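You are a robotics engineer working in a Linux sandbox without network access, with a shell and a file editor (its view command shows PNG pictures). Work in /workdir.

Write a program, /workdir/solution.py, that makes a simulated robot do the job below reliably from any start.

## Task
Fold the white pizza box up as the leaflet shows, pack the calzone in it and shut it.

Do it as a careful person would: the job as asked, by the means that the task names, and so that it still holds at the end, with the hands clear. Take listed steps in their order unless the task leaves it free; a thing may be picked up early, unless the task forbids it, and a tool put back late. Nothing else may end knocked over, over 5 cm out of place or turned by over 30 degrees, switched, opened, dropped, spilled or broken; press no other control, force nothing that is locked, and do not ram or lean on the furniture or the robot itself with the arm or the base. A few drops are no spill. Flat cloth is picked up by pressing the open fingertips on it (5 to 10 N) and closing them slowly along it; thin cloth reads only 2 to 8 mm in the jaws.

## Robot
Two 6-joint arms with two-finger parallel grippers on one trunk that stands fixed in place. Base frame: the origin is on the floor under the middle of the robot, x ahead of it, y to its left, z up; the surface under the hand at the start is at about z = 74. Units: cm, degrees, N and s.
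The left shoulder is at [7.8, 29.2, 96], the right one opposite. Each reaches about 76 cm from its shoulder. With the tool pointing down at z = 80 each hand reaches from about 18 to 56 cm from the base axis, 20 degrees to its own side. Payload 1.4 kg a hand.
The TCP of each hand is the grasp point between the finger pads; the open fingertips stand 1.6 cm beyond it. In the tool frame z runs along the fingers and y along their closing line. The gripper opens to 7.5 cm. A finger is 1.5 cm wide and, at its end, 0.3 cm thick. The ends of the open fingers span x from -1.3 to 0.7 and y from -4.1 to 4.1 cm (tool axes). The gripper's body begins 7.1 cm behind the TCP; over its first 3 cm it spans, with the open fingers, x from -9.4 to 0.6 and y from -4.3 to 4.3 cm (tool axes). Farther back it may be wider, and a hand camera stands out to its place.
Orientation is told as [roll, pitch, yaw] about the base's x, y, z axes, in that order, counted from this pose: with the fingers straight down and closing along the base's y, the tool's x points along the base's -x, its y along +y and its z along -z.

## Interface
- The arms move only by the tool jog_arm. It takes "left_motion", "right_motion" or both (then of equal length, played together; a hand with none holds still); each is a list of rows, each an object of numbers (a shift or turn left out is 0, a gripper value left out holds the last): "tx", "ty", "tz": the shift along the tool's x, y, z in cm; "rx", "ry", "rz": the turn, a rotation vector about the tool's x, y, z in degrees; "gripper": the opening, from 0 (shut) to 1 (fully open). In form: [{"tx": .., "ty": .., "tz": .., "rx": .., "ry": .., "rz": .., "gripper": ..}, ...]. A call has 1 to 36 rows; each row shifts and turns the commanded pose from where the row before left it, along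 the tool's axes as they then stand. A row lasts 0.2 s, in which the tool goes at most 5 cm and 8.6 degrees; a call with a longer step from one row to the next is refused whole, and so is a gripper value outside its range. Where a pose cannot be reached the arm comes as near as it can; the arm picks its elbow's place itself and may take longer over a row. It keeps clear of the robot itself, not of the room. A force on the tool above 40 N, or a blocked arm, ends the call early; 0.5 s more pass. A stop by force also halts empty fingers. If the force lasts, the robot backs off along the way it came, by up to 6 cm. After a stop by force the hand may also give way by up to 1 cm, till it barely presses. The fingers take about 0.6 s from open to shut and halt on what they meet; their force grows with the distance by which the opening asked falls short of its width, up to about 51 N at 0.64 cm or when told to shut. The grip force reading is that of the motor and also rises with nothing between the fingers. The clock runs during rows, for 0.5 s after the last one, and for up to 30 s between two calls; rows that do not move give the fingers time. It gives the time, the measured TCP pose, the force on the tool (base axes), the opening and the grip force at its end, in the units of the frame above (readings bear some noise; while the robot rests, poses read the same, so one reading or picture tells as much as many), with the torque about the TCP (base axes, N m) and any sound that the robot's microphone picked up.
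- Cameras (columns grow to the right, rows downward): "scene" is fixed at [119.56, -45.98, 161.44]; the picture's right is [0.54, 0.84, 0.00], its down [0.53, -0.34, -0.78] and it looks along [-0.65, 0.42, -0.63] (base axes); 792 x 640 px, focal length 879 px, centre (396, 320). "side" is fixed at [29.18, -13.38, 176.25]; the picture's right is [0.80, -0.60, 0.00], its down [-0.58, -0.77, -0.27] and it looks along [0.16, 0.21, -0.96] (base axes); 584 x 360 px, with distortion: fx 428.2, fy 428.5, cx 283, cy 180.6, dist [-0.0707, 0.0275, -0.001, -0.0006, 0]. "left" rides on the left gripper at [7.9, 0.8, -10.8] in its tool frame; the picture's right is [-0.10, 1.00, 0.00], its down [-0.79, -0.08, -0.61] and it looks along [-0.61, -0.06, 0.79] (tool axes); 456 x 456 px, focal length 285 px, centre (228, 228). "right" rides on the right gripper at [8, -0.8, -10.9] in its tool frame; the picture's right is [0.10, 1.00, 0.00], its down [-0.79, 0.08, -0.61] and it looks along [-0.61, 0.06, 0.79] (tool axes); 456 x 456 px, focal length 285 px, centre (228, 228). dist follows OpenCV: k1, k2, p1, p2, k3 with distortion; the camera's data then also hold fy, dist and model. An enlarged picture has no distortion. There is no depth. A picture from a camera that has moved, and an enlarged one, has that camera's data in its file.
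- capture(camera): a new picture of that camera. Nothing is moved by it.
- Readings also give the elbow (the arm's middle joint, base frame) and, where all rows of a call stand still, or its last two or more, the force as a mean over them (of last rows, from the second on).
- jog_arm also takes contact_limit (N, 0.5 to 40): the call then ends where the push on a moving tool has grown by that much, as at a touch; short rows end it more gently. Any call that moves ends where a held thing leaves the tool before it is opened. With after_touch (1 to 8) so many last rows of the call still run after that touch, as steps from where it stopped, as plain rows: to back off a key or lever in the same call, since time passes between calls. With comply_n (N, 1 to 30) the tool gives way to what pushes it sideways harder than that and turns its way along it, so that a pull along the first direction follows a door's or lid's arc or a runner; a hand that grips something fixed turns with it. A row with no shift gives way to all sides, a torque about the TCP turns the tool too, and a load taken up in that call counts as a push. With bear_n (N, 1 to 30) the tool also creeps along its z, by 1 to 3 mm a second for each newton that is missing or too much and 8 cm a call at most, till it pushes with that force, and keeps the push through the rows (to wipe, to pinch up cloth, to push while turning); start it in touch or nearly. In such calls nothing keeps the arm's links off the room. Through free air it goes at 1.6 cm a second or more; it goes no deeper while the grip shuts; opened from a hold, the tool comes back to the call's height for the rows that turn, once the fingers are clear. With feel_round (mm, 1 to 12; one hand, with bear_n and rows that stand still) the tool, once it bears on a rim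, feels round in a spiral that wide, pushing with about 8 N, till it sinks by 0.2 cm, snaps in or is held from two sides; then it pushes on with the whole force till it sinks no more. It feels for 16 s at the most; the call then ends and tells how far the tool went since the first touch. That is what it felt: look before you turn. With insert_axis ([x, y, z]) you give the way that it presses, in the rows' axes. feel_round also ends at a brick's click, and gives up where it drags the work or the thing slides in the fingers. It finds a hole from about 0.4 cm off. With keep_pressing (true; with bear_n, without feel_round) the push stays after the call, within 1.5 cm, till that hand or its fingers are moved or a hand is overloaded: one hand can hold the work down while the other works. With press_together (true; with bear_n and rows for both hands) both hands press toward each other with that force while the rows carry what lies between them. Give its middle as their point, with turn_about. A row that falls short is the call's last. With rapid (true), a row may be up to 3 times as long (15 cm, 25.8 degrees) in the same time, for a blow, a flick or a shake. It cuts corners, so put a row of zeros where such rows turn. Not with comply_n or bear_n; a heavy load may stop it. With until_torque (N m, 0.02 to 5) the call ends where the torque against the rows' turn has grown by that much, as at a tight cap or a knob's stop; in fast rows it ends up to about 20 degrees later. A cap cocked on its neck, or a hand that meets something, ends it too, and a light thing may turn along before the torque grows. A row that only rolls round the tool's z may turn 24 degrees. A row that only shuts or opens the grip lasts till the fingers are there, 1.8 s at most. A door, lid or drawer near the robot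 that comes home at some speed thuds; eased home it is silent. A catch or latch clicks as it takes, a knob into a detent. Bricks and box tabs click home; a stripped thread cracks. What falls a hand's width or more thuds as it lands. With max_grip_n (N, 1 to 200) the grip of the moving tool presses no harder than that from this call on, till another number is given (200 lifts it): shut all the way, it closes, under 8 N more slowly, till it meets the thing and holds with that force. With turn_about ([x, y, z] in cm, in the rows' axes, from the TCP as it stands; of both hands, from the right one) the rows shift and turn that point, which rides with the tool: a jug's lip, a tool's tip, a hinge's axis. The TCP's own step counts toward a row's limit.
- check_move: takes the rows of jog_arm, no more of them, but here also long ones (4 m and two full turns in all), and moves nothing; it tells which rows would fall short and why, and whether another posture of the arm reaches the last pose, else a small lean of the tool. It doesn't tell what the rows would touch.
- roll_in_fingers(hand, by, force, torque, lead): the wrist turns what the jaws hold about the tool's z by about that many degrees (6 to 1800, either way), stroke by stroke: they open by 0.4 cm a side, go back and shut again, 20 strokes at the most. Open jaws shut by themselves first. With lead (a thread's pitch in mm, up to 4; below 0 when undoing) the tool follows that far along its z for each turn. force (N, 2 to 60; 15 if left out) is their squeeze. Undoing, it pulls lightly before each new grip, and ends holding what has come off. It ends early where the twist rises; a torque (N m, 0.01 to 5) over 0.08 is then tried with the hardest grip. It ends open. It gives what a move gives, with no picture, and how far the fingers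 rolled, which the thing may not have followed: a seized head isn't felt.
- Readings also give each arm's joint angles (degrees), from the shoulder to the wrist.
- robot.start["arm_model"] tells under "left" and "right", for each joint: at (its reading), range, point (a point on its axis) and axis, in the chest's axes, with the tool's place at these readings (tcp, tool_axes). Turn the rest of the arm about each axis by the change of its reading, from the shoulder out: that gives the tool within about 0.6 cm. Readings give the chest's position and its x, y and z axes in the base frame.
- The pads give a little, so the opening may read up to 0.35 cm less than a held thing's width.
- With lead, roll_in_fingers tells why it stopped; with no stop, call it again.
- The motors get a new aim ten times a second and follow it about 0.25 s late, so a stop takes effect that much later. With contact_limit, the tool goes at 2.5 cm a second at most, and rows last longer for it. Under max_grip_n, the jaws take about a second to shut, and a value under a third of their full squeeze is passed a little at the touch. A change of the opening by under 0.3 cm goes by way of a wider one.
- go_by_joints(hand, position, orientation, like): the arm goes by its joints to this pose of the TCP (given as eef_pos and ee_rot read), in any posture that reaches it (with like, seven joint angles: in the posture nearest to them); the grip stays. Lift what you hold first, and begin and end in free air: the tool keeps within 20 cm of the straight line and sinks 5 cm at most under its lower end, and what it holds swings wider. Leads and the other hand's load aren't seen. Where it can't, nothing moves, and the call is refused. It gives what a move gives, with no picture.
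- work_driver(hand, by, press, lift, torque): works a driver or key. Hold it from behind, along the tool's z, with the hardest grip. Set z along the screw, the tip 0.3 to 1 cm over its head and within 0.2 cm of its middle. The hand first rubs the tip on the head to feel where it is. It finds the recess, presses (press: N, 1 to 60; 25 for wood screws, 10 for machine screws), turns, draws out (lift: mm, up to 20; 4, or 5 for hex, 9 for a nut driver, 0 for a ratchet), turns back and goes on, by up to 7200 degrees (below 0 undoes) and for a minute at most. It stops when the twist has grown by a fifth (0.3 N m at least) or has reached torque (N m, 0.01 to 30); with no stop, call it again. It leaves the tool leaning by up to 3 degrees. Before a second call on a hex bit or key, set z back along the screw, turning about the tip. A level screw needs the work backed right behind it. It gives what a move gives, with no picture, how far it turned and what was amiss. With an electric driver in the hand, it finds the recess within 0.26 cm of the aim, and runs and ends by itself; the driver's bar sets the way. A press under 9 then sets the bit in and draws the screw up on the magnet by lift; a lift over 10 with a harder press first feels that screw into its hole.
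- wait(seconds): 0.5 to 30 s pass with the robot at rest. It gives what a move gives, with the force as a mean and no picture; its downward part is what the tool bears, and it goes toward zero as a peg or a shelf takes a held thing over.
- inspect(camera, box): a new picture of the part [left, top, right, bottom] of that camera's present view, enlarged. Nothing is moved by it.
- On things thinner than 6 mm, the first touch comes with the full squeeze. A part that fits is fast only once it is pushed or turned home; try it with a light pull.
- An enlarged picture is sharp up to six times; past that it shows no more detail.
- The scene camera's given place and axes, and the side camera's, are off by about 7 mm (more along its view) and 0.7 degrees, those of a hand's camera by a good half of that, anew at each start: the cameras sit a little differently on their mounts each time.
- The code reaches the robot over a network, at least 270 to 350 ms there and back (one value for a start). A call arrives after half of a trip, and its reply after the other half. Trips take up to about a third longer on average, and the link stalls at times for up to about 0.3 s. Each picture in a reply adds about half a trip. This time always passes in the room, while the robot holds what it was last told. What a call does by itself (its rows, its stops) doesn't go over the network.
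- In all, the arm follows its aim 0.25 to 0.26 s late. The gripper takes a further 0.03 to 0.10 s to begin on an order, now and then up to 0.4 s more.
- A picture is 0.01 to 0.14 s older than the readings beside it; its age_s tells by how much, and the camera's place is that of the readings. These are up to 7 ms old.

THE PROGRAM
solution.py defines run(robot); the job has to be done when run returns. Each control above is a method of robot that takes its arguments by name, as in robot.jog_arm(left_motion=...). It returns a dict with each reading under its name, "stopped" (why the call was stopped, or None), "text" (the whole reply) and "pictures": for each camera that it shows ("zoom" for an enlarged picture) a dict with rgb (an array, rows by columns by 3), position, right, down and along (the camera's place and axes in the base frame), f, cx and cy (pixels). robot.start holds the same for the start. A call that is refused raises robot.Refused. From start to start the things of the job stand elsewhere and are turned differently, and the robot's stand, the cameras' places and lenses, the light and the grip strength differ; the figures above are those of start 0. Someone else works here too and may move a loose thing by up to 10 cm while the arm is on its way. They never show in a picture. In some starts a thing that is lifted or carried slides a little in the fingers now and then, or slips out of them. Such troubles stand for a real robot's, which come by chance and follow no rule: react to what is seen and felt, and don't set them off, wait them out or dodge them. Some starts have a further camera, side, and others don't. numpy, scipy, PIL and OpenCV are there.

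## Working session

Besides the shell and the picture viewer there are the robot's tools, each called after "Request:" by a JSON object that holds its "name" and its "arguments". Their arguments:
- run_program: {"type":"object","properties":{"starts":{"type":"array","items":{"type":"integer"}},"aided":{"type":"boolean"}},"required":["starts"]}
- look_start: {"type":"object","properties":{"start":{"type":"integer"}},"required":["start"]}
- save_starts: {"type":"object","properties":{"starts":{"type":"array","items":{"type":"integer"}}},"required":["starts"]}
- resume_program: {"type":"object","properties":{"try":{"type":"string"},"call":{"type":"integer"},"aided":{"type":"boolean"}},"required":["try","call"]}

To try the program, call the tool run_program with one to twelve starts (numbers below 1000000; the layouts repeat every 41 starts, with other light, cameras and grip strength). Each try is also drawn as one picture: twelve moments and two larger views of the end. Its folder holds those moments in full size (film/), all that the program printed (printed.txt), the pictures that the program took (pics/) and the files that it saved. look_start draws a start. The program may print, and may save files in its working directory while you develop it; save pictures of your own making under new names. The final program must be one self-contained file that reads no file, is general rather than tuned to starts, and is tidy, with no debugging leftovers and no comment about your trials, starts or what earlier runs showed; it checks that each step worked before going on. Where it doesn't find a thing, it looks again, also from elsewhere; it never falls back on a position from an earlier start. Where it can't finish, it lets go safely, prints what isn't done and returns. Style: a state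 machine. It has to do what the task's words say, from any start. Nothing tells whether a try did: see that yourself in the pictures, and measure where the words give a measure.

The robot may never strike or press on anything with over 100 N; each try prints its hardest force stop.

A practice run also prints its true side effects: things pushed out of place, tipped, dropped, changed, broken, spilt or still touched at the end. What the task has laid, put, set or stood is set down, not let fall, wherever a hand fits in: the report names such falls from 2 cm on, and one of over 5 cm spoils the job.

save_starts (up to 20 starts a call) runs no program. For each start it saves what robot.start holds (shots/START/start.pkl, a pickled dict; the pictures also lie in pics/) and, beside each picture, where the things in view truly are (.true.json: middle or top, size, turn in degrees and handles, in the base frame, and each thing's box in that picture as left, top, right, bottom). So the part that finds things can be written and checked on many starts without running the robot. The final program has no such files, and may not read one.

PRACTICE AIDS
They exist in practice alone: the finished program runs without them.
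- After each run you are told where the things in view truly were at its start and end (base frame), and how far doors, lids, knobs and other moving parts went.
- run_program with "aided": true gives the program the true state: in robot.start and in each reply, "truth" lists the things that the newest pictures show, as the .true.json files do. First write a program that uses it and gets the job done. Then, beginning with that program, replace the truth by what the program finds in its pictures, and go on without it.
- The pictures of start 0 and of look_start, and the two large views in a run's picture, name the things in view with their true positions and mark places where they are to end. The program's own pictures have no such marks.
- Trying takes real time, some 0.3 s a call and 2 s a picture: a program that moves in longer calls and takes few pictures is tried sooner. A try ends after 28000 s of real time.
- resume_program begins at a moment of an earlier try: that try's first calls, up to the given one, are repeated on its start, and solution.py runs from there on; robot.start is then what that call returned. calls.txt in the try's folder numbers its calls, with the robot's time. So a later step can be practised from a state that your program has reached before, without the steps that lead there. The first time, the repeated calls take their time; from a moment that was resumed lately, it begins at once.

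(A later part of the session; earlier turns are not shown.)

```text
truly, parts that move: white pizza box back wall turns from 90 (shut) to 0 (open) degrees: -0 at the start, -0 to -0 on the way, -0 at the end; white pizza box left side turns from 90 (shut) to 0 (open) degrees: 0 at the start, 0 to 0 on the way, 0 at the end; white pizza box left back ear turns from 90 (shut) to 0 (open) degrees: 0 at the start, 0 to 0 on the way, 0 at the end; white pizza box right side turns from 90 (shut) to 0 (open) degrees: 0 at the start, 0 to 0 on the way, 0 at the end; white pizza box front wall turns from 90 (shut) to 0 (open) degrees: -0 at the start, -0 to -0 on the way, -0 at the end; white pizza box right back ear turns from 90 (shut) to 0 (open) degrees: 0 at the start, 0 to 0 on the way, 0 at the end; white pizza box left front ear turns from 90 (shut) to 0 (open) degrees: -0 at the start, -0 to -0 on the way, -0 at the end; white pizza box wall top turns from 90 (shut) to 0 (open) degrees: -0 at the start, -0 to -0 on the way, -0 at the end

start 255: the program ran to its end; ended at 94 s after 41 calls; force stops 0; side effects: none; picture: runs/103_start255/film.png
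truly, at the start (base frame, cm): white pizza box middle [51.3, 17.8, 74.1], turned 15.0 degrees; calzone middle [60.4, -15.1, 76.7], turned 172.0 degrees; white pizza box inside top [51.2, 18.0, 74.3], turned 15.0 degrees; white pizza box left back ear middle [37.3, 26.1, 74.1], turned to 0.0 degrees (shut 90.0, open 0.0); white pizza box left side middle [40.4, 14.8, 74.1], turned to 0.0 degrees (shut 90.0, open 0.0); white pizza box left lid wing middle [35.2, 37.7, 74.1], turned to 0.0 degrees (shut 90.0, open 0.0); white pizza box left front ear middle [43.5, 3.5, 74.1], turned to -0.0 degrees (shut 90.0, open 0.0); white pizza box back wall middle [48.2, 29.2, 74.1], turned to -0.0 degrees (shut 90.0, open 0.0); white pizza box lid middle [45.2, 40.1, 74.1], turned to 0.0 degrees (shut 90.0, open 0.0); white pizza box front wall middle [54.4, 6.4, 74.1], turned to -0.0 degrees (shut 90.0, open 0.0); white pizza box wall top middle [55.2, 3.5, 74.1], turned to -0.0 degrees (shut 90.0, open 0.0); white pizza box inner wall middle [56.0, 0.7, 74.1], turned to -0.0 degrees (shut 90.0, open 0.0); white pizza box right back ear middle [59.1, 32.1, 74.1], turned to 0.0 degrees (shut 90.0, open 0.0); white pizza box right side middle [62.2, 20.8, 74.1], turned to -0.0 degrees (shut 90.0, open 0.0); white pizza box lid flap middle [42.3, 50.5, 74.1], turned to 0.0 degrees (shut 90.0, open 0.0); white pizza box right lid wing middle [55.0, 43.2, 74.1], turned to 0.0 degrees (shut 90.0, open 0.0)
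truly, at the end (base frame, cm): white pizza box middle [51.3, 17.8, 74.1], turned 15.0 degrees; calzone middle [60.4, -15.1, 76.7], turned 172.0 degrees; white pizza box inside top [51.2, 18.0, 74.3], turned 15.0 degrees; white pizza box left lid wing middle [35.2, 37.7, 74.1], turned to 0.0 degrees (shut 90.0, open 0.0); white pizza box inner wall middle [56.0, 0.7, 74.1], turned to -0.0 degrees (shut 90.0, open 0.0); white pizza box lid middle [45.2, 40.1, 74.1], turned to 0.0 degrees (shut 90.0, open 0.0); white pizza box wall top middle [55.2, 3.5, 74.1], turned to -0.0 degrees (shut 90.0, open 0.0); white pizza box lid flap middle [42.3, 50.5, 74.1], turned to 0.0 degrees (shut 90.0, open 0.0); white pizza box front wall middle [54.4, 6.4, 74.1], turned to -0.0 degrees (shut 90.0, open 0.0); serving board middle [60.4, -15.1, 74.6], turned 82.0 degrees; white pizza box left front ear middle [43.5, 3.5, 74.1], turned to -0.0 degrees (shut 90.0, open 0.0); white pizza box left back ear middle [37.3, 26.1, 74.1], turned to 0.0 degrees (shut 90.0, open 0.0); white pizza box back wall middle [48.2, 29.2, 74.1], turned to -0.0 degrees (shut 90.0, open 0.0); white pizza box right lid wing middle [55.0, 43.2, 74.1], turned to 0.0 degrees (shut 90.0, open 0.0); white pizza box right front ear middle [65.3, 9.5, 74.1], turned to -0.0 degrees (shut 90.0, open 0.0); white pizza box left side middle [40.4, 14.8, 74.1], turned to 0.0 degrees (shut 90.0, open 0.0)
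truly, parts that move: white pizza box left back ear turns from 90 (shut) to 0 (open) degrees: 0 at the start, 0 to 0 on the way, 0 at the end; white pizza box left side turns from 90 (shut) to 0 (open) degrees: 0 at the start, 0 to 0 on the way, 0 at the end; white pizza box left lid wing turns from 90 (shut) to 0 (open) degrees: 0 at the start, 0 to 0 on the way, 0 at the end; white pizza box left front ear turns from 90 (shut) to 0 (open) degrees: -0 at the start, -0 to -0 on the way, -0 at the end; white pizza box back wall turns from 90 (shut) to 0 (open) degrees: -0 at the start, -0 to -0 on the way, -0 at the end; white pizza box lid turns from 90 (shut) to 0 (open) degrees: 0 at the start, 0 to 0 on the way, 0 at the end; white pizza box front wall turns from 90 (shut) to 0 (open) degrees: -0 at the start, -0 to -0 on the way, -0 at the end; white pizza box wall top turns from 90 (shut) to 0 (open) degrees: -0 at the start, -0 to -0 on the way, -0 at the end

start 287: the program ran to its end; ended at 118 s after 42 calls; force stops 0; side effects: none; picture: runs/103_start287/film.png
truly, at the start (base frame, cm): white pizza box middle [35.4, 15.1, 74.1], turned 70.0 degrees; calzone middle [58.7, -9.1, 76.7], turned -80.0 degrees; white pizza box inside top [35.2, 15.1, 74.3], turned 70.0 degrees; white pizza box right side middle [39.3, 25.7, 74.1], turned to 0.0 degrees (shut 90.0, open 0.0); white pizza box back wall middle [24.3, 19.1, 74.1], turned to -0.0 degrees (shut 90.0, open 0.0); white pizza box right back ear middle [28.2, 29.7, 74.1], turned to 0.0 degrees (shut 90.0, open 0.0); white pizza box front wall middle [46.5, 11.0, 74.1], turned to -0.0 degrees (shut 90.0, open 0.0); white pizza box left side middle [31.5, 4.5, 74.1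], turned to 0.0 degrees (shut 90.0, open 0.0); white pizza box right front ear middle [50.3, 21.6, 74.1], turned to -0.0 degrees (shut 90.0, open 0.0); white pizza box left back ear middle [20.5, 8.5, 74.1], turned to 0.0 degrees (shut 90.0, open 0.0); white pizza box wall top middle [49.3, 10.0, 74.1], turned to -0.0 degrees (shut 90.0, open 0.0); white pizza box lid middle [13.7, 23.0, 74.1], turned to 0.0 degrees (shut 90.0, open 0.0); white pizza box right lid wing middle [16.9, 32.8, 74.1], turned to 0.0 degrees (shut 90.0, open 0.0); white pizza box inner wall middle [52.1, 9.0, 74.1], turned to -0.0 degrees (shut 90.0, open 0.0); pizza box leaflet middle [56.5, 37.6, 87.3], turned -55.0 degrees; white pizza box left front ear middle [42.5, 0.4, 74.1], turned to -0.0 degrees (shut 90.0, open 0.0)
truly, at the end (base frame, cm): white pizza box middle [35.4, 15.1, 74.1], turned 70.0 degrees; calzone middle [58.7, -9.1, 76.7], turned -80.0 degrees; white pizza box inside top [35.2, 15.1, 74.3], turned 70.0 degrees; white pizza box left back ear middle [20.5, 8.5, 74.1], turned to 0.0 degrees (shut 90.0, open 0.0); white pizza box left lid wing middle [9.8, 13.5, 74.1], turned to 0.0 degrees (shut 90.0, open 0.0); white pizza box left side middle [31.5, 4.5, 74.1], turned to 0.0 degrees (shut 90.0, open 0.0); white pizza box back wall middle [24.3, 19.1, 74.1], turned to -0.0 degrees (shut 90.0, open 0.0); white pizza box lid middle [13.7, 23.0, 74.1], turned to 0.0 degrees (shut 90.0, open 0.0); white pizza box right back ear middle [28.2, 29.7, 74.1], turned to 0.0 degrees (shut 90.0, open 0.0); white pizza box left front ear middle [42.5, 0.4, 74.1], turned to -0.0 degrees (shut 90.0, open 0.0); white pizza box right lid wing middle [16.9, 32.8, 74.1], turned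 to 0.0 degrees (shut 90.0, open 0.0); white pizza box right side middle [39.3, 25.7, 74.1], turned to 0.0 degrees (shut 90.0, open 0.0); white pizza box front wall middle [46.5, 11.0, 74.1], turned to -0.0 degrees (shut 90.0, open 0.0); white pizza box wall top middle [49.3, 10.0, 74.1], turned to -0.0 degrees (shut 90.0, open 0.0); white pizza box inner wall middle [52.1, 9.0, 74.1], turned to -0.0 degrees (shut 90.0, open 0.0); pizza box leaflet middle [56.5, 37.6, 87.3], turned -55.0 degrees
truly, parts that move: white pizza box right side turns from 90 (shut) to 0 (open) degrees: 0 at the start, 0 to 0 on the way, 0 at the end; white pizza box back wall turns from 90 (shut) to 0 (open) degrees: -0 at the start, -0 to -0 on the way, -0 at the end; white pizza box right back ear turns from 90 (shut) to 0 (open) degrees: 0 at the start, 0 to 0 on the way, 0 at the end; white pizza box front wall turns from 90 (shut) to 0 (open) degrees: -0 at the start, -0 to -0 on the way, -0 at the end; white pizza box left side turns from 90 (shut) to 0 (open) degrees: 0 at the start, 0 to 0 on the way, 0 at the end; white pizza box right front ear turns from 90 (shut) to 0 (open) degrees: -0 at the start, -0 to -0 on the way, -0 at the end; white pizza box left back ear turns from 90 (shut) to 0 (open) degrees: 0 at the start, 0 to 0 on the way, 0 at the end; white pizza box wall top turns from 90 (shut) to 0 (open) degrees: -0 at the start, -0 to -0 on the way, -0 at the end

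start 291: the program ran to its end; ended at 101 s after 41 calls; force stops 0; side effects: none; picture: runs/103_start291/film.png
truly, at the start (base frame, cm): white pizza box middle [49.2, 16.6, 74.1], turned -13.0 degrees; calzone middle [53.8, -17.3, 76.7], turned -132.0 degrees; white pizza box inside top [49.3, 16.8, 74.3], turned -13.0 degrees; white pizza box left side middle [38.2, 19.2, 74.1], turned to -0.0 degrees (shut 90.0, open 0.0); white pizza box left front ear middle [35.5, 7.7, 74.1], turned to -0.0 degrees (shut 90.0, open 0.0); white pizza box left back ear middle [40.9, 30.6, 74.1], turned to 0.0 degrees (shut 90.0, open 0.0); white pizza box front wall middle [46.5, 5.1, 74.1], turned to -0.0 degrees (shut 90.0, open 0.0); white pizza box back wall middle [51.9, 28.1, 74.1], turned to -0.0 degrees (shut 90.0, open 0.0); white pizza box wall top middle [45.9, 2.2, 74.1], turned to -0.0 degrees (shut 90.0, open 0.0); white pizza box inner wall middle [45.2, -0.7, 74.1], turned to -0.0 degrees (shut 90.0, open 0.0); white pizza box left lid wing middle [44.5, 41.8, 74.1], turned to 0.0 degrees (shut 90.0, open 0.0); white pizza box right side middle [60.2, 14.0, 74.1], turned to 0.0 degrees (shut 90.0, open 0.0); white pizza box lid middle [54.5, 39.1, 74.1], turned to 0.0 degrees (shut 90.0, open 0.0); white pizza box right front ear middle [57.6, 2.6, 74.1], turned to -0.0 degrees (shut 90.0, open 0.0); white pizza box right back ear middle [62.9, 25.5, 74.1], turned to 0.0 degrees (shut 90.0, open 0.0); white pizza box right lid wing middle [64.6, 37.1, 74.1], turned to 0.0 degrees (shut 90.0, open 0.0)
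truly, at the end (base frame, cm): white pizza box middle [49.2, 16.6, 74.1], turned -13.0 degrees; calzone middle [53.8, -17.3, 76.7], turned -132.0 degrees; white pizza box inside top [49.3, 16.8, 74.3], turned -13.0 degrees; white pizza box front wall middle [46.5, 5.1, 74.1], turned to -0.0 degrees (shut 90.0, open 0.0); white pizza box wall top middle [45.9, 2.2, 74.1], turned to -0.0 degrees (shut 90.0, open 0.0); white pizza box inner wall middle [45.2, -0.7, 74.1], turned to -0.0 degrees (shut 90.0, open 0.0); white pizza box right front ear middle [57.6, 2.6, 74.1], turned to -0.0 degrees (shut 90.0, open 0.0); white pizza box left front ear middle [35.5, 7.7, 74.1], turned to -0.0 degrees (shut 90.0, open 0.0); white pizza box right side middle [60.2, 14.0, 74.1], turned to 0.0 degrees (shut 90.0, open 0.0); white pizza box left side middle [38.2, 19.2, 74.1], turned to -0.0 degrees (shut 90.0, open 0.0); white pizza box back wall middle [51.9, 28.1, 74.1], turned to -0.0 degrees (shut 90.0, open 0.0); serving board middle [53.7, -17.3, 74.6], turned 138.0 degrees; white pizza box right back ear middle [62.9, 25.5, 74.1], turned to 0.0 degrees (shut 90.0, open 0.0); white pizza box left back ear middle [40.9, 30.6, 74.1], turned to 0.0 degrees (shut 90.0, open 0.0); white pizza box lid middle [54.5, 39.1, 74.1], turned to 0.0 degrees (shut 90.0, open 0.0); white pizza box right lid wing middle [64.6, 37.1, 74.1], turned to 0.0 degrees (shut 90.0, open 0.0)
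truly, parts that move: white pizza box left side turns from 90 (shut) to 0 (open) degrees: -0 at the start, -0 to -0 on the way, -0 at the end; white pizza box left front ear turns from 90 (shut) to 0 (open) degrees: -0 at the start, -0 to -0 on the way, -0 at the end; white pizza box left back ear turns from 90 (shut) to 0 (open) degrees: 0 at the start, 0 to 0 on the way, 0 at the end; white pizza box front wall turns from 90 (shut) to 0 (open) degrees: -0 at the start, -0 to -0 on the way, -0 at the end; white pizza box back wall turns from 90 (shut) to 0 (open) degrees: -0 at the start, -0 to -0 on the way, -0 at the end; white pizza box wall top turns from 90 (shut) to 0 (open) degrees: -0 at the start, -0 to -0 on the way, -0 at the end; white pizza box inner wall turns from 90 (shut) to 0 (open) degrees: -0 at the start, -0 to -0 on the way, -0 at the end; white pizza box left lid wing turns from 90 (shut) to 0 (open) degrees: 0 at the start, 0 to 0 on the way, 0 at the end

start 295: the program ran to its end; ended at 99 s after 42 calls; force stops 0; side effects: none; picture: runs/103_start295/film.png
truly, at the start (base frame, cm): white pizza box middle [32.0, 7.9, 74.1], turned 24.0 degrees; calzone middle [60.7, -10.1, 76.7], turned -115.0 degrees; white pizza box inside top [31.9, 8.0, 74.3], turned 24.0 degrees; white pizza box back wall middle [27.2, 18.7, 74.1], turned to -0.0 degrees (shut 90.0, open 0.0); white pizza box left front ear middle [26.4, -7.5, 74.1], turned to 0.0 degrees (shut 90.0, open 0.0); white pizza box right back ear middle [37.6, 23.2, 74.2], turned to 0.0 degrees (shut 90.0, open 0.0); white pizza box right side middle [42.4, 12.4, 74.1], turned to -0.0 degrees (shut 90.0, open 0.0); white pizza box left back ear middle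 [16.9, 14.1, 74.2], turned to 0.0 degrees (shut 90.0, open 0.0); white pizza box left side middle [21.7, 3.3, 74.1], turned to -0.0 degrees (shut 90.0, open 0.0); white pizza box wall top middle [38.0, -5.7, 74.1], turned to 0.0 degrees (shut 90.0, open 0.0); white pizza box front wall middle [36.8, -3.0, 74.1], turned to 0.0 degrees (shut 90.0, open 0.0); white pizza box inner wall middle [39.2, -8.4, 74.1], turned to 0.0 degrees (shut 90.0, open 0.0); white pizza box lid middle [22.7, 29.0, 74.1], turned to 0.0 degrees (shut 90.0, open 0.0); white pizza box right lid wing middle [31.9, 33.5, 74.1], turned to -0.0 degrees (shut 90.0, open 0.0); white pizza box left lid wing middle [13.1, 25.2, 74.1], turned to 0.0 degrees (shut 90.0, open 0.0); white pizza box right front ear middle [47.1, 1.7, 74.1], turned to 0.0 degrees (shut 90.0, open 0.0)
truly, at the end (base frame, cm): white pizza box middle [32.0, 7.9, 74.1], turned 24.0 degrees; calzone middle [60.7, -10.1, 76.7], turned -115.0 degrees; white pizza box inside top [31.9, 8.0, 74.3], turned 24.0 degrees; white pizza box lid middle [22.7, 29.0, 74.1], turned to 0.0 degrees (shut 90.0, open 0.0); white pizza box right lid wing middle [31.9, 33.5, 74.1], turned to -0.0 degrees (shut 90.0, open 0.0); white pizza box back wall middle [27.2, 18.7, 74.1], turned to -0.0 degrees (shut 90.0, open 0.0); white pizza box lid flap middle [18.3, 38.9, 74.1], turned to 0.0 degrees (shut 90.0, open 0.0); white pizza box left lid wing middle [13.1, 25.2, 74.1], turned to 0.0 degrees (shut 90.0, open 0.0); white pizza box left side middle [21.7, 3.3, 74.1], turned to -0.0 degrees (shut 90.0, open 0.0); white pizza box right back ear middle [37.6, 23.2, 74.2], turned to 0.0 degrees (shut 90.0, open 0.0); white pizza box left front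 ear middle [26.4, -7.5, 74.1], turned to 0.0 degrees (shut 90.0, open 0.0); white pizza box left back ear middle [16.9, 14.1, 74.2], turned to 0.0 degrees (shut 90.0, open 0.0); pizza box leaflet middle [39.9, 46.2, 87.3], turned -27.0 degrees; white pizza box right side middle [42.4, 12.4, 74.1], turned to -0.0 degrees (shut 90.0, open 0.0); white pizza box front wall middle [36.8, -3.0, 74.1], turned to 0.0 degrees (shut 90.0, open 0.0); white pizza box wall top middle [38.0, -5.7, 74.1], turned to 0.0 degrees (shut 90.0, open 0.0)
truly, parts that move: white pizza box back wall turns from 90 (shut) to 0 (open) degrees: -0 at the start, -0 to -0 on the way, -0 at the end; white pizza box left front ear turns from 90 (shut) to 0 (open) degrees: 0 at the start, 0 to 0 on the way, 0 at the end; white pizza box right back ear turns from 90 (shut) to 0 (open) degrees: 0 at the start, 0 to 0 on the way, 0 at the end; white pizza box right side turns from 90 (shut) to 0 (open) degrees: -0 at the start, -0 to -0 on the way, -0 at the end; white pizza box left back ear turns from 90 (shut) to 0 (open) degrees: 0 at the start, 0 to 0 on the way, 0 at the end; white pizza box left side turns from 90 (shut) to 0 (open) degrees: -0 at the start, -0 to -0 on the way, -0 at the end; white pizza box wall top turns from 90 (shut) to 0 (open) degrees: 0 at the start, 0 to 0 on the way, 0 at the end; white pizza box front wall turns from 90 (shut) to 0 (open) degrees: 0 at the start, 0 to 0 on the way, 0 at the end

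start 302: the program ran to its end; ended at 85 s after 41 calls; force stops 0; side effects: none; picture: runs/103_start302/film.png
truly, at the start (base frame, cm): white pizza box middle [46.3, 18.6, 74.1], turned 2.0 degrees; calzone middle [52.7, -19.8, 76.7], turned -129.0 degrees; white pizza box inside top [46.2, 18.7, 74.3], turned 2.0 degrees; white pizza box left back ear middle [34.5, 29.9, 74.1], turned to 0.0 degrees (shut 90.0, open 0.0); white pizza box left side middle [34.9, 18.1, 74.1], turned to -0.0 degrees (shut 90.0, open 0.0); white pizza box back wall middle [45.8, 30.4, 74.1], turned to -0.0 degrees (shut 90.0, open 0.0); white pizza box left lid wing middle [35.0, 41.6, 74.1], turned to 0.0 degrees (shut 90.0, open 0.0); white pizza box lid middle [45.3, 41.7, 74.1], turned to 0.0 degrees (shut 90.0, open 0.0); white pizza box left front ear middle [35.4, 6.4, 74.1], turned to -0.0 degrees (shut 90.0, open 0.0); white pizza box right back ear middle [57.1, 30.8, 74.1], turned to 0.0 degrees (shut 90.0, open 0.0); white pizza box right side middle [57.6, 19.0, 74.1], turned to -0.0 degrees (shut 90.0, open 0.0); white pizza box front wall middle [46.7, 6.7, 74.1], turned to -0.0 degrees (shut 90.0, open 0.0); white pizza box right lid wing middle [55.6, 42.4, 74.1], turned to 0.0 degrees (shut 90.0, open 0.0); white pizza box wall top middle [46.8, 3.8, 74.1], turned to -0.0 degrees (shut 90.0, open 0.0); white pizza box inner wall middle [47.0, 0.8, 74.1], turned to -0.0 degrees (shut 90.0, open 0.0); white pizza box lid flap middle [44.9, 52.5, 74.1], turned to 0.0 degrees (shut 90.0, open 0.0)
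truly, at the end (base frame, cm): white pizza box middle [46.3, 18.6, 74.1], turned 2.0 degrees; calzone middle [52.7, -19.8, 76.7], turned -129.0 degrees; white pizza box inside top [46.2, 18.7, 74.3], turned 2.0 degrees; white pizza box left side middle [34.9, 18.1, 74.1], turned to -0.0 degrees (shut 90.0, open 0.0); white pizza box left front ear middle [35.4, 6.4, 74.1], turned to -0.0 degrees (shut 90.0, open 0.0); white pizza box left back ear middle [34.5, 29.9, 74.1], turned to 0.0 degrees (shut 90.0, open 0.0); white pizza box front wall middle [46.7, 6.7, 74.1], turned to -0.0 degrees (shut 90.0, open 0.0); white pizza box back wall middle [45.8, 30.4, 74.1], turned to -0.0 degrees (shut 90.0, open 0.0); white pizza box wall top middle [46.8, 3.8, 74.1], turned to -0.0 degrees (shut 90.0, open 0.0); white pizza box inner wall middle [47.0, 0.8, 74.1], turned to -0.0 degrees (shut 90.0, open 0.0); white pizza box right side middle [57.6, 19.0, 74.1], turned to -0.0 degrees (shut 90.0, open 0.0); white pizza box left lid wing middle [35.0, 41.6, 74.1], turned to 0.0 degrees (shut 90.0, open 0.0); white pizza box right front ear middle [58.0, 7.3, 74.1], turned to -0.0 degrees (shut 90.0, open 0.0); white pizza box right back ear middle [57.1, 30.8, 74.1], turned to 0.0 degrees (shut 90.0, open 0.0); white pizza box lid middle [45.3, 41.7, 74.1], turned to 0.0 degrees (shut 90.0, open 0.0); white pizza box right lid wing middle [55.6, 42.4, 74.1], turned to 0.0 degrees (shut 90.0, open 0.0)
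truly, parts that move: white pizza box left back ear turns from 90 (shut) to 0 (open) degrees: 0 at the start, 0 to 0 on the way, 0 at the end; white pizza box left side turns from 90 (shut) to 0 (open) degrees: -0 at the start, -0 to -0 on the way, -0 at the end; white pizza box back wall turns from 90 (shut) to 0 (open) degrees: -0 at the start, -0 to -0 on the way, -0 at the end; white pizza box left lid wing turns from 90 (shut) to 0 (open) degrees: 0 at the start, 0 to 0 on the way, 0 at the end; white pizza box lid turns from 90 (shut) to 0 (open) degrees: 0 at the start, 0 to 0 on the way, 0 at the end; white pizza box left front ear turns from 90 (shut) to 0 (open) degrees: -0 at the start, -0 to -0 on the way, -0 at the end; white pizza box right back ear turns from 90 (shut) to 0 (open) degrees: 0 at the start, 0 to 0 on the way, 0 at the end; white pizza box right side turns from 90 (shut) to 0 (open) degrees: -0 at the start, -0 to -0 on the way, -0 at the end

start 304: the program ran to its end; ended at 99 s after 40 calls; force stops 0; side effects: none; picture: runs/103_start304/film.png
truly, at the start (base frame, cm): white pizza box middle [26.8, 15.2, 74.1], turned 61.0 degrees; calzone middle [53.9, -8.3, 76.7], turned -40.0 degrees; white pizza box inside top [26.6, 15.3, 74.3], turned 61.0 degrees; white pizza box right side middle [32.3, 25.1, 74.1], turned to 0.0 degrees (shut 90.0, open 0.0); pizza box leaflet middle [48.2, 40.4, 87.3], turned -38.0 degrees; white pizza box right front ear middle [42.5, 19.4, 74.1], turned to -0.0 degrees (shut 90.0, open 0.0); white pizza box right back ear middle [22.0, 30.8, 74.1], turned to 0.0 degrees (shut 90.0, open 0.0); white pizza box front wall middle [37.1, 9.4, 74.1], turned to -0.0 degrees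 (shut 90.0, open 0.0); white pizza box back wall middle [16.4, 20.9, 74.1], turned to -0.0 degrees (shut 90.0, open 0.0); white pizza box wall top middle [39.7, 8.0, 74.1], turned to -0.0 degrees (shut 90.0, open 0.0); white pizza box inner wall middle [42.3, 6.6, 74.1], turned to -0.0 degrees (shut 90.0, open 0.0); white pizza box left side middle [21.3, 5.3, 74.1], turned to 0.0 degrees (shut 90.0, open 0.0); white pizza box right lid wing middle [11.2, 35.6, 74.1], turned to 0.0 degrees (shut 90.0, open 0.0); white pizza box left front ear middle [31.5, -0.4, 74.1], turned to -0.0 degrees (shut 90.0, open 0.0); white pizza box lid middle [6.5, 26.4, 74.1], turned to 0.0 degrees (shut 90.0, open 0.0); white pizza box left back ear middle [11.0, 11.0, 74.1], turned to 0.0 degrees (shut 90.0, open 0.0)
truly, at the end (base frame, cm): white pizza box middle [26.8, 15.2, 74.1], turned 61.0 degrees; calzone middle [53.9, -8.3, 76.7], turned -40.0 degrees; white pizza box inside top [26.6, 15.3, 74.3], turned 61.0 degrees; white pizza box left front ear middle [31.5, -0.4, 74.1], turned to -0.0 degrees (shut 90.0, open 0.0); white pizza box right lid wing middle [11.2, 35.6, 74.1], turned to 0.0 degrees (shut 90.0, open 0.0); white pizza box lid middle [6.5, 26.4, 74.1], turned to 0.0 degrees (shut 90.0, open 0.0); white pizza box wall top middle [39.7, 8.0, 74.1], turned to -0.0 degrees (shut 90.0, open 0.0); white pizza box front wall middle [37.1, 9.4, 74.1], turned to -0.0 degrees (shut 90.0, open 0.0); white pizza box inner wall middle [42.3, 6.6, 74.1], turned to -0.0 degrees (shut 90.0, open 0.0); white pizza box right back ear middle [22.0, 30.8, 74.1], turned to 0.0 degrees (shut 90.0, open 0.0); white pizza box left side middle [21.3, 5.3, 74.1], turned to 0.0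 degrees (shut 90.0, open 0.0); white pizza box back wall middle [16.4, 20.9, 74.1], turned to -0.0 degrees (shut 90.0, open 0.0); white pizza box lid flap middle [-2.9, 31.7, 74.1], turned to 0.0 degrees (shut 90.0, open 0.0); white pizza box left lid wing middle [1.2, 17.6, 74.1], turned to 0.0 degrees (shut 90.0, open 0.0); serving board middle [53.9, -8.4, 74.6], turned -130.0 degrees; white pizza box right front ear middle [42.5, 19.4, 74.1], turned to -0.0 degrees (shut 90.0, open 0.0)
truly, parts that move: white pizza box right side turns from 90 (shut) to 0 (open) degrees: 0 at the start, 0 to 0 on the way, 0 at the end; white pizza box right front ear turns from 90 (shut) to 0 (open) degrees: -0 at the start, -0 to -0 on the way, -0 at the end; white pizza box right back ear turns from 90 (shut) to 0 (open) degrees: 0 at the start, 0 to 0 on the way, 0 at the end; white pizza box front wall turns from 90 (shut) to 0 (open) degrees: -0 at the start, -0 to -0 on the way, -0 at the end; white pizza box back wall turns from 90 (shut) to 0 (open) degrees: -0 at the start, -0 to -0 on the way, -0 at the end; white pizza box wall top turns from 90 (shut) to 0 (open) degrees: -0 at the start, -0 to -0 on the way, -0 at the end; white pizza box inner wall turns from 90 (shut) to 0 (open) degrees: -0 at the start, -0 to -0 on the way, -0 at the end; white pizza box left side turns from 90 (shut) to 0 (open) degrees: 0 at the start, 0 to 0 on the way, 0 at the end

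start 305: the program ran to its end; ended at 109 s after 43 calls; force stops 0; side effects: none; picture: runs/103_start305/film.png
truly, at the start (base frame, cm): white pizza box middle [48.8, 18.2, 74.1], turned -30.0 degrees; calzone middle [48.1, -22.5, 76.7], turned 129.0 degrees; white pizza box inside top [48.8, 18.4, 74.3], turned -30.0 degrees; white pizza box inner wall middle [39.8, 2.9, 74.1], turned to -0.0 degrees (shut 90.0, open 0.0); white pizza box wall top middle [41.3, 5.4, 74.1], turned to -0.0 degrees (shut 90.0, open 0.0); white pizza box left side middle [39.0, 24.0, 74.1], turned to 0.0 degrees (shut 90.0, open 0.0); white pizza box left front ear middle [33.1, 13.8, 74.1], turned to -0.0 degrees (shut 90.0, open 0.0); white pizza box front wall middle [42.8, 8.0, 74.1], turned to -0.0 degrees (shut 90.0, open 0.0); serving board middle [48.1, -22.5, 74.6], turned 39.0 degrees; white pizza box right front ear middle [52.6, 2.4, 74.1], turned to -0.0 degrees (shut 90.0, open 0.0); white pizza box left back ear middle [45.0, 34.1, 74.1], turned to 0.0 degrees (shut 90.0, open 0.0); white pizza box back wall middle [54.7, 28.4, 74.1], turned to -0.0 degrees (shut 90.0, open 0.0); white pizza box left lid wing middle [51.8, 43.7, 74.1], turned to 0.0 degrees (shut 90.0, open 0.0); white pizza box right side middle [58.5, 12.5, 74.1], turned to 0.0 degrees (shut 90.0, open 0.0); white pizza box lid middle [60.5, 38.2, 74.1], turned to 0.0 degrees (shut 90.0, open 0.0); white pizza box right back ear middle [64.5, 22.7, 74.1], turned to 0.0 degrees (shut 90.0, open 0.0)
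truly, at the end (base frame, cm): white pizza box middle [48.8, 18.2, 74.1], turned -30.0 degrees; calzone middle [48.1, -22.5, 76.7], turned 129.0 degrees; white pizza box inside top [48.8, 18.4, 74.3], turned -30.0 degrees; white pizza box inner wall middle [39.8, 2.9, 74.1], turned to -0.0 degrees (shut 90.0, open 0.0); white pizza box wall top middle [41.3, 5.4, 74.1], turned to -0.0 degrees (shut 90.0, open 0.0); white pizza box front wall middle [42.8, 8.0, 74.1], turned to -0.0 degrees (shut 90.0, open 0.0); white pizza box left front ear middle [33.1, 13.8, 74.1], turned to -0.0 degrees (shut 90.0, open 0.0); white pizza box right front ear middle [52.6, 2.4, 74.1], turned to -0.0 degrees (shut 90.0, open 0.0); white pizza box left side middle [39.0, 24.0, 74.1], turned to 0.0 degrees (shut 90.0, open 0.0); serving board middle [48.1, -22.5, 74.6], turned 39.0 degrees; white pizza box right side middle [58.5, 12.5, 74.1], turned to 0.0 degrees (shut 90.0, open 0.0); white pizza box back wall middle [54.7, 28.4, 74.1], turned to -0.0 degrees (shut 90.0, open 0.0); white pizza box left back ear middle [45.0, 34.1, 74.1], turned to 0.0 degrees (shut 90.0, open 0.0); white pizza box right back ear middle [64.5, 22.7, 74.1], turned to 0.0 degrees (shut 90.0, open 0.0); white pizza box left lid wing middle [51.8, 43.7, 74.1], turned to 0.0 degrees (shut 90.0, open 0.0)
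truly, parts that move: white pizza box inner wall turns from 90 (shut) to 0 (open) degrees: -0 at the start, -0 to -0 on the way, -0 at the end; white pizza box wall top turns from 90 (shut) to 0 (open) degrees: -0 at the start, -0 to -0 on the way, -0 at the end; white pizza box left side turns from 90 (shut) to 0 (open) degrees: 0 at the start, 0 to 0 on the way, 0 at the end; white pizza box left front ear turns from 90 (shut) to 0 (open) degrees: -0 at the start, -0 to -0 on the way, -0 at the end; white pizza box front wall turns from 90 (shut) to 0 (open) degrees: -0 at the start, -0 to -0 on the way, -0 at the end; white pizza box right front ear turns from 90 (shut) to 0 (open) degrees: -0 at the start, -0 to -0 on the way, -0 at the end; white pizza box left back ear turns from 90 (shut) to 0 (open) degrees: 0 at the start, 0 to 0 on the way, 0 at the end; white pizza box back wall turns from 90 (shut) to 0 (open) degrees: -0 at the start, -0 to -0 on the way, -0 at the end

start 307: the program ran to its end; ended at 88 s after 40 calls; force stops 0; side effects: none; picture: runs/103_start307/film.png
truly, at the start (base frame, cm): white pizza box middle [29.6, 26.7, 74.1], turned 56.0 degrees; calzone middle [60.6, 8.0, 76.7], turned 164.0 degrees; white pizza box inside top [29.4, 26.8, 74.3], turned 56.0 degrees; white pizza box right side middle [35.9, 36.1, 74.1], turned to 0.0 degrees (shut 90.0, open 0.0); white pizza box right back ear middle [26.2, 42.7, 74.1], turned to 0.0 degrees (shut 90.0, open 0.0); white pizza box back wall middle [19.8, 33.4, 74.1], turned to -0.0 degrees (shut 90.0, open 0.0); white pizza box right front ear middle [45.6, 29.5, 74.1], turned to -0.0 degrees (shut 90.0, open 0.0); white pizza box front wall middle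 [39.3, 20.1, 74.1], turned to -0.0 degrees (shut 90.0, open 0.0); pizza box leaflet middle [46.9, 55.4, 87.3], turned -28.0 degrees; white pizza box left side middle [23.2, 17.4, 74.1], turned to 0.0 degrees (shut 90.0, open 0.0); white pizza box left back ear middle [13.5, 24.0, 74.1], turned to 0.0 degrees (shut 90.0, open 0.0); white pizza box right lid wing middle [15.9, 48.4, 74.1], turned to 0.0 degrees (shut 90.0, open 0.0); white pizza box lid middle [10.4, 39.7, 74.1], turned to 0.0 degrees (shut 90.0, open 0.0); white pizza box wall top middle [41.8, 18.4, 74.1], turned to -0.0 degrees (shut 90.0, open 0.0); white pizza box inner wall middle [44.3, 16.8, 74.1], turned to -0.0 degrees (shut 90.0, open 0.0); white pizza box left front ear middle [32.9, 10.8, 74.1], turned to -0.0 degrees (shut 90.0, open 0.0)
truly, at the end (base frame, cm): white pizza box middle [29.6, 26.7, 74.1], turned 56.0 degrees; calzone middle [60.6, 8.0, 76.7], turned 164.0 degrees; white pizza box inside top [29.4, 26.8, 74.3], turned 56.0 degrees; white pizza box left side middle [23.2, 17.4, 74.1], turned to 0.0 degrees (shut 90.0, open 0.0); white pizza box left back ear middle [13.5, 24.0, 74.1], turned to 0.0 degrees (shut 90.0, open 0.0); white pizza box lid flap middle [1.4, 45.8, 74.1], turned to 0.0 degrees (shut 90.0, open 0.0); white pizza box lid middle [10.4, 39.7, 74.1], turned to 0.0 degrees (shut 90.0, open 0.0); white pizza box right lid wing middle [15.9, 48.4, 74.1], turned to 0.0 degrees (shut 90.0, open 0.0); white pizza box back wall middle [19.8, 33.4, 74.1], turned to -0.0 degrees (shut 90.0, open 0.0); white pizza box left front ear middle [32.9, 10.8, 74.1], turned to -0.0 degrees (shut 90.0, open 0.0); white pizza box left lid wing middle [4.4, 31.4, 74.1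], turned to 0.0 degrees (shut 90.0, open 0.0); white pizza box front wall middle [39.3, 20.1, 74.1], turned to -0.0 degrees (shut 90.0, open 0.0); white pizza box right back ear middle [26.2, 42.7, 74.1], turned to 0.0 degrees (shut 90.0, open 0.0); white pizza box wall top middle [41.8, 18.4, 74.1], turned to -0.0 degrees (shut 90.0, open 0.0); white pizza box right side middle [35.9, 36.1, 74.1], turned to 0.0 degrees (shut 90.0, open 0.0); white pizza box inner wall middle [44.3, 16.8, 74.1], turned to -0.0 degrees (shut 90.0, open 0.0)
truly, parts that move: white pizza box right side turns from 90 (shut) to 0 (open) degrees: 0 at the start, 0 to 0 on the way, 0 at the end; white pizza box right back ear turns from 90 (shut) to 0 (open) degrees: 0 at the start, 0 to 0 on the way, 0 at the end; white pizza box back wall turns from 90 (shut) to 0 (open) degrees: -0 at the start, -0 to -0 on the way, -0 at the end; white pizza box right front ear turns from 90 (shut) to 0 (open) degrees: -0 at the start, -0 to -0 on the way, -0 at the end; white pizza box front wall turns from 90 (shut) to 0 (open) degrees: -0 at the start, -0 to -0 on the way, -0 at the end; white pizza box left side turns from 90 (shut) to 0 (open) degrees: 0 at the start, 0 to 0 on the way, 0 at the end; white pizza box left back ear turns from 90 (shut) to 0 (open) degrees: 0 at the start, 0 to 0 on the way, 0 at the end; white pizza box right lid wing turns from 90 (shut) to 0 (open) degrees: 0 at the start, 0 to 0 on the way, 0 at the end

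start 315: the program ran to its end; ended at 111 s after 41 calls; force stops 0; side effects: none; picture: runs/103_start315/film.png
truly, at the start (base frame, cm): white pizza box middle [35.9, 14.4, 74.1], turned 75.0 degrees; calzone middle [67.5, 8.9, 76.7], turned -39.0 degrees; white pizza box inside top [35.7, 14.4, 74.3], turned 75.0 degrees; white pizza box left side middle [33.0, 3.4, 74.1], turned to 0.0 degrees (shut 90.0, open 0.0); white pizza box right back ear middle [27.4, 28.3, 74.1], turned to 0.0 degrees (shut 90.0, open 0.0); white pizza box left back ear middle [21.6, 6.4, 74.1], turned to 0.0 degrees (shut 90.0, open 0.0); white pizza box right side middle [38.8, 25.3, 74.1], turned to -0.0 degrees (shut 90.0, open 0.0); white pizza box back wall middle [24.5, 17.4, 74.1], turned to -0.0 degrees (shut 90.0, open 0.0); white pizza box right lid wing middle [15.8, 30.3, 74.1], turned to 0.0 degrees (shut 90.0, open 0.0); white pizza box left front ear middle [44.4, 0.4, 74.1], turned to -0.0 degrees (shut 90.0, open 0.0); white pizza box lid middle [13.5, 20.3, 74.1], turned to -0.0 degrees (shut 90.0, open 0.0); white pizza box left lid wing middle [10.6, 10.4, 74.1], turned to 0.0 degrees (shut 90.0, open 0.0); white pizza box right front ear middle [50.2, 22.3, 74.1], turned to -0.0 degrees (shut 90.0, open 0.0); pizza box leaflet middle [49.7, 48.4, 87.3], turned -33.0 degrees; white pizza box front wall middle [47.3, 11.3, 74.1], turned to -0.0 degrees (shut 90.0, open 0.0); white pizza box wall top middle [50.2, 10.6, 74.1], turned to -0.0 degrees (shut 90.0, open 0.0)
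truly, at the end (base frame, cm): white pizza box middle [35.9, 14.4, 74.1], turned 75.0 degrees; calzone middle [67.5, 8.9, 76.7], turned -39.0 degrees; white pizza box inside top [35.7, 14.4, 74.3], turned 75.0 degrees; white pizza box left front ear middle [44.4, 0.4, 74.1], turned to -0.0 degrees (shut 90.0, open 0.0); white pizza box left side middle [33.0, 3.4, 74.1], turned to 0.0 degrees (shut 90.0, open 0.0); white pizza box front wall middle [47.3, 11.3, 74.1], turned to -0.0 degrees (shut 90.0, open 0.0); white pizza box wall top middle [50.2, 10.6, 74.1], turned to -0.0 degrees (shut 90.0, open 0.0); white pizza box inner wall middle [53.1, 9.8, 74.1], turned to -0.0 degrees (shut 90.0, open 0.0); white pizza box left back ear middle [21.6, 6.4, 74.1], turned to 0.0 degrees (shut 90.0, open 0.0); white pizza box back wall middle [24.5, 17.4, 74.1], turned to -0.0 degrees (shut 90.0, open 0.0); white pizza box right front ear middle [50.2, 22.3, 74.1], turned to -0.0 degrees (shut 90.0, open 0.0); white pizza box right side middle [38.8, 25.3, 74.1], turned to -0.0 degrees (shut 90.0, open 0.0); serving board middle [67.5, 8.9, 74.6], turned -129.0 degrees; white pizza box right back ear middle [27.4, 28.3, 74.1], turned to 0.0 degrees (shut 90.0, open 0.0); white pizza box left lid wing middle [10.6, 10.4, 74.1], turned to 0.0 degrees (shut 90.0, open 0.0); white pizza box lid middle [13.5, 20.3, 74.1], turned to -0.0 degrees (shut 90.0, open 0.0)
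truly, parts that move: white pizza box left side turns from 90 (shut) to 0 (open) degrees: 0 at the start, 0 to 0 on the way, 0 at the end; white pizza box right back ear turns from 90 (shut) to 0 (open) degrees: 0 at the start, 0 to 0 on the way, 0 at the end; white pizza box left back ear turns from 90 (shut) to 0 (open) degrees: 0 at the start, 0 to 0 on the way, 0 at the end; white pizza box right side turns from 90 (shut) to 0 (open) degrees: -0 at the start, -0 to -0 on the way, -0 at the end; white pizza box back wall turns from 90 (shut) to 0 (open) degrees: -0 at the start, -0 to -0 on the way, -0 at the end; white pizza box right lid wing turns from 90 (shut) to 0 (open) degrees: 0 at the start, 0 to 0 on the way, 0 at the end; white pizza box left front ear turns from 90 (shut) to 0 (open) degrees: -0 at the start, -0 to -0 on the way, -0 at the end; white pizza box lid turns from 90 (shut) to 0 (open) degrees: -0 at the start, -0 to -0 on the way, -0 at the end
```

```bash
cd /workdir; tail -30 runs/103_start290/log.txt; tail -30 runs/103_start290/printed.txt; cat mkb.py; cat batch.py
```

```text
  !! 17 ['head pan, tilt: [-3.3, 64.1]']
  !! 19 ['head pan, tilt: [-3.3, 64.1]']
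  !! 21 ['head pan, tilt: [-3.3, 64.1]']
  !! 22 ['head pan, tilt: [-3.3, 64.1]']
  !! 24 ['head pan, tilt: [-3.3, 64.1]']
  !! 25 ['head pan, tilt: [-3.3, 64.1]']
  !! 27 ['head pan, tilt: [-3.3, 64.1]']
  !! 29 ['head pan, tilt: [-3.3, 64.1]']
  !! 31 ['head pan, tilt: [-3.3, 64.1]']
  !! 33 ['head pan, tilt: [-3.3, 64.1]']
  !! 35 ['head pan, tilt: [-3.3, 64.1]']
  !! 37 ['head pan, tilt: [-3.3, 64.1]']
  !! 39 ['head pan, tilt: [-3.3, 64.1]']
  !! 41 ['head pan, tilt: [-3.3, 64.1]']
   crease_front box (31.5 11.8 38.1) leaf [ 44.65  38.9  -61.17] board [ 52.6  -12.65 -11.25] edge (45, np.float64(10.5))
Traceback (most recent call last):
  File "solution.py", line 2795, in go
    try: s.run(state)
         ~~~~~^^^^^^^
  File "solution.py", line 2317, in run
    following = getattr(self, state)()
  File "solution.py", line 2745, in g
    s.dump('views',dict(kind=name,taken=s.taken,true=t and numbers_of(t))); s.taken=[]
    ~~~~~~^^^^^^^^^^^^^^^^^^^^^^^^^^^^^^^^^^^^^^^^^^^^^^^^^^^^^^^^^^^^^^^^
  File "solution.py", line 2753, in dump
    with open(file+'.pkl','ab') as f: pickle.dump(x,f)
                                      ~~~~~~~~~~~^^^^^
_pickle.PicklingError: Can't pickle <class '<run_path>.Block'>: import of module '<run_path>' failed

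END t98 cpu8 calls 42 pics 22
import sys
dev=open('dev.py').read().replace('from core import *\nimport core\n','').replace('core.print=print\n','')
head,rest=dev.split('import builtins',1)
open('solution.py','w').write(head+open('core.py').read()+'\nimport builtins'+rest+open('batch.py').read().split('from dev import *')[1])
import sys; sys.path.insert(0,'/workdir')
from dev import *
def run(robot):
    d=Dev(robot); d.LIMIT=2700; d.TROUBLES=6; d.SHARE=.7; traced(d,['pick_up','drag']); d.go()
```

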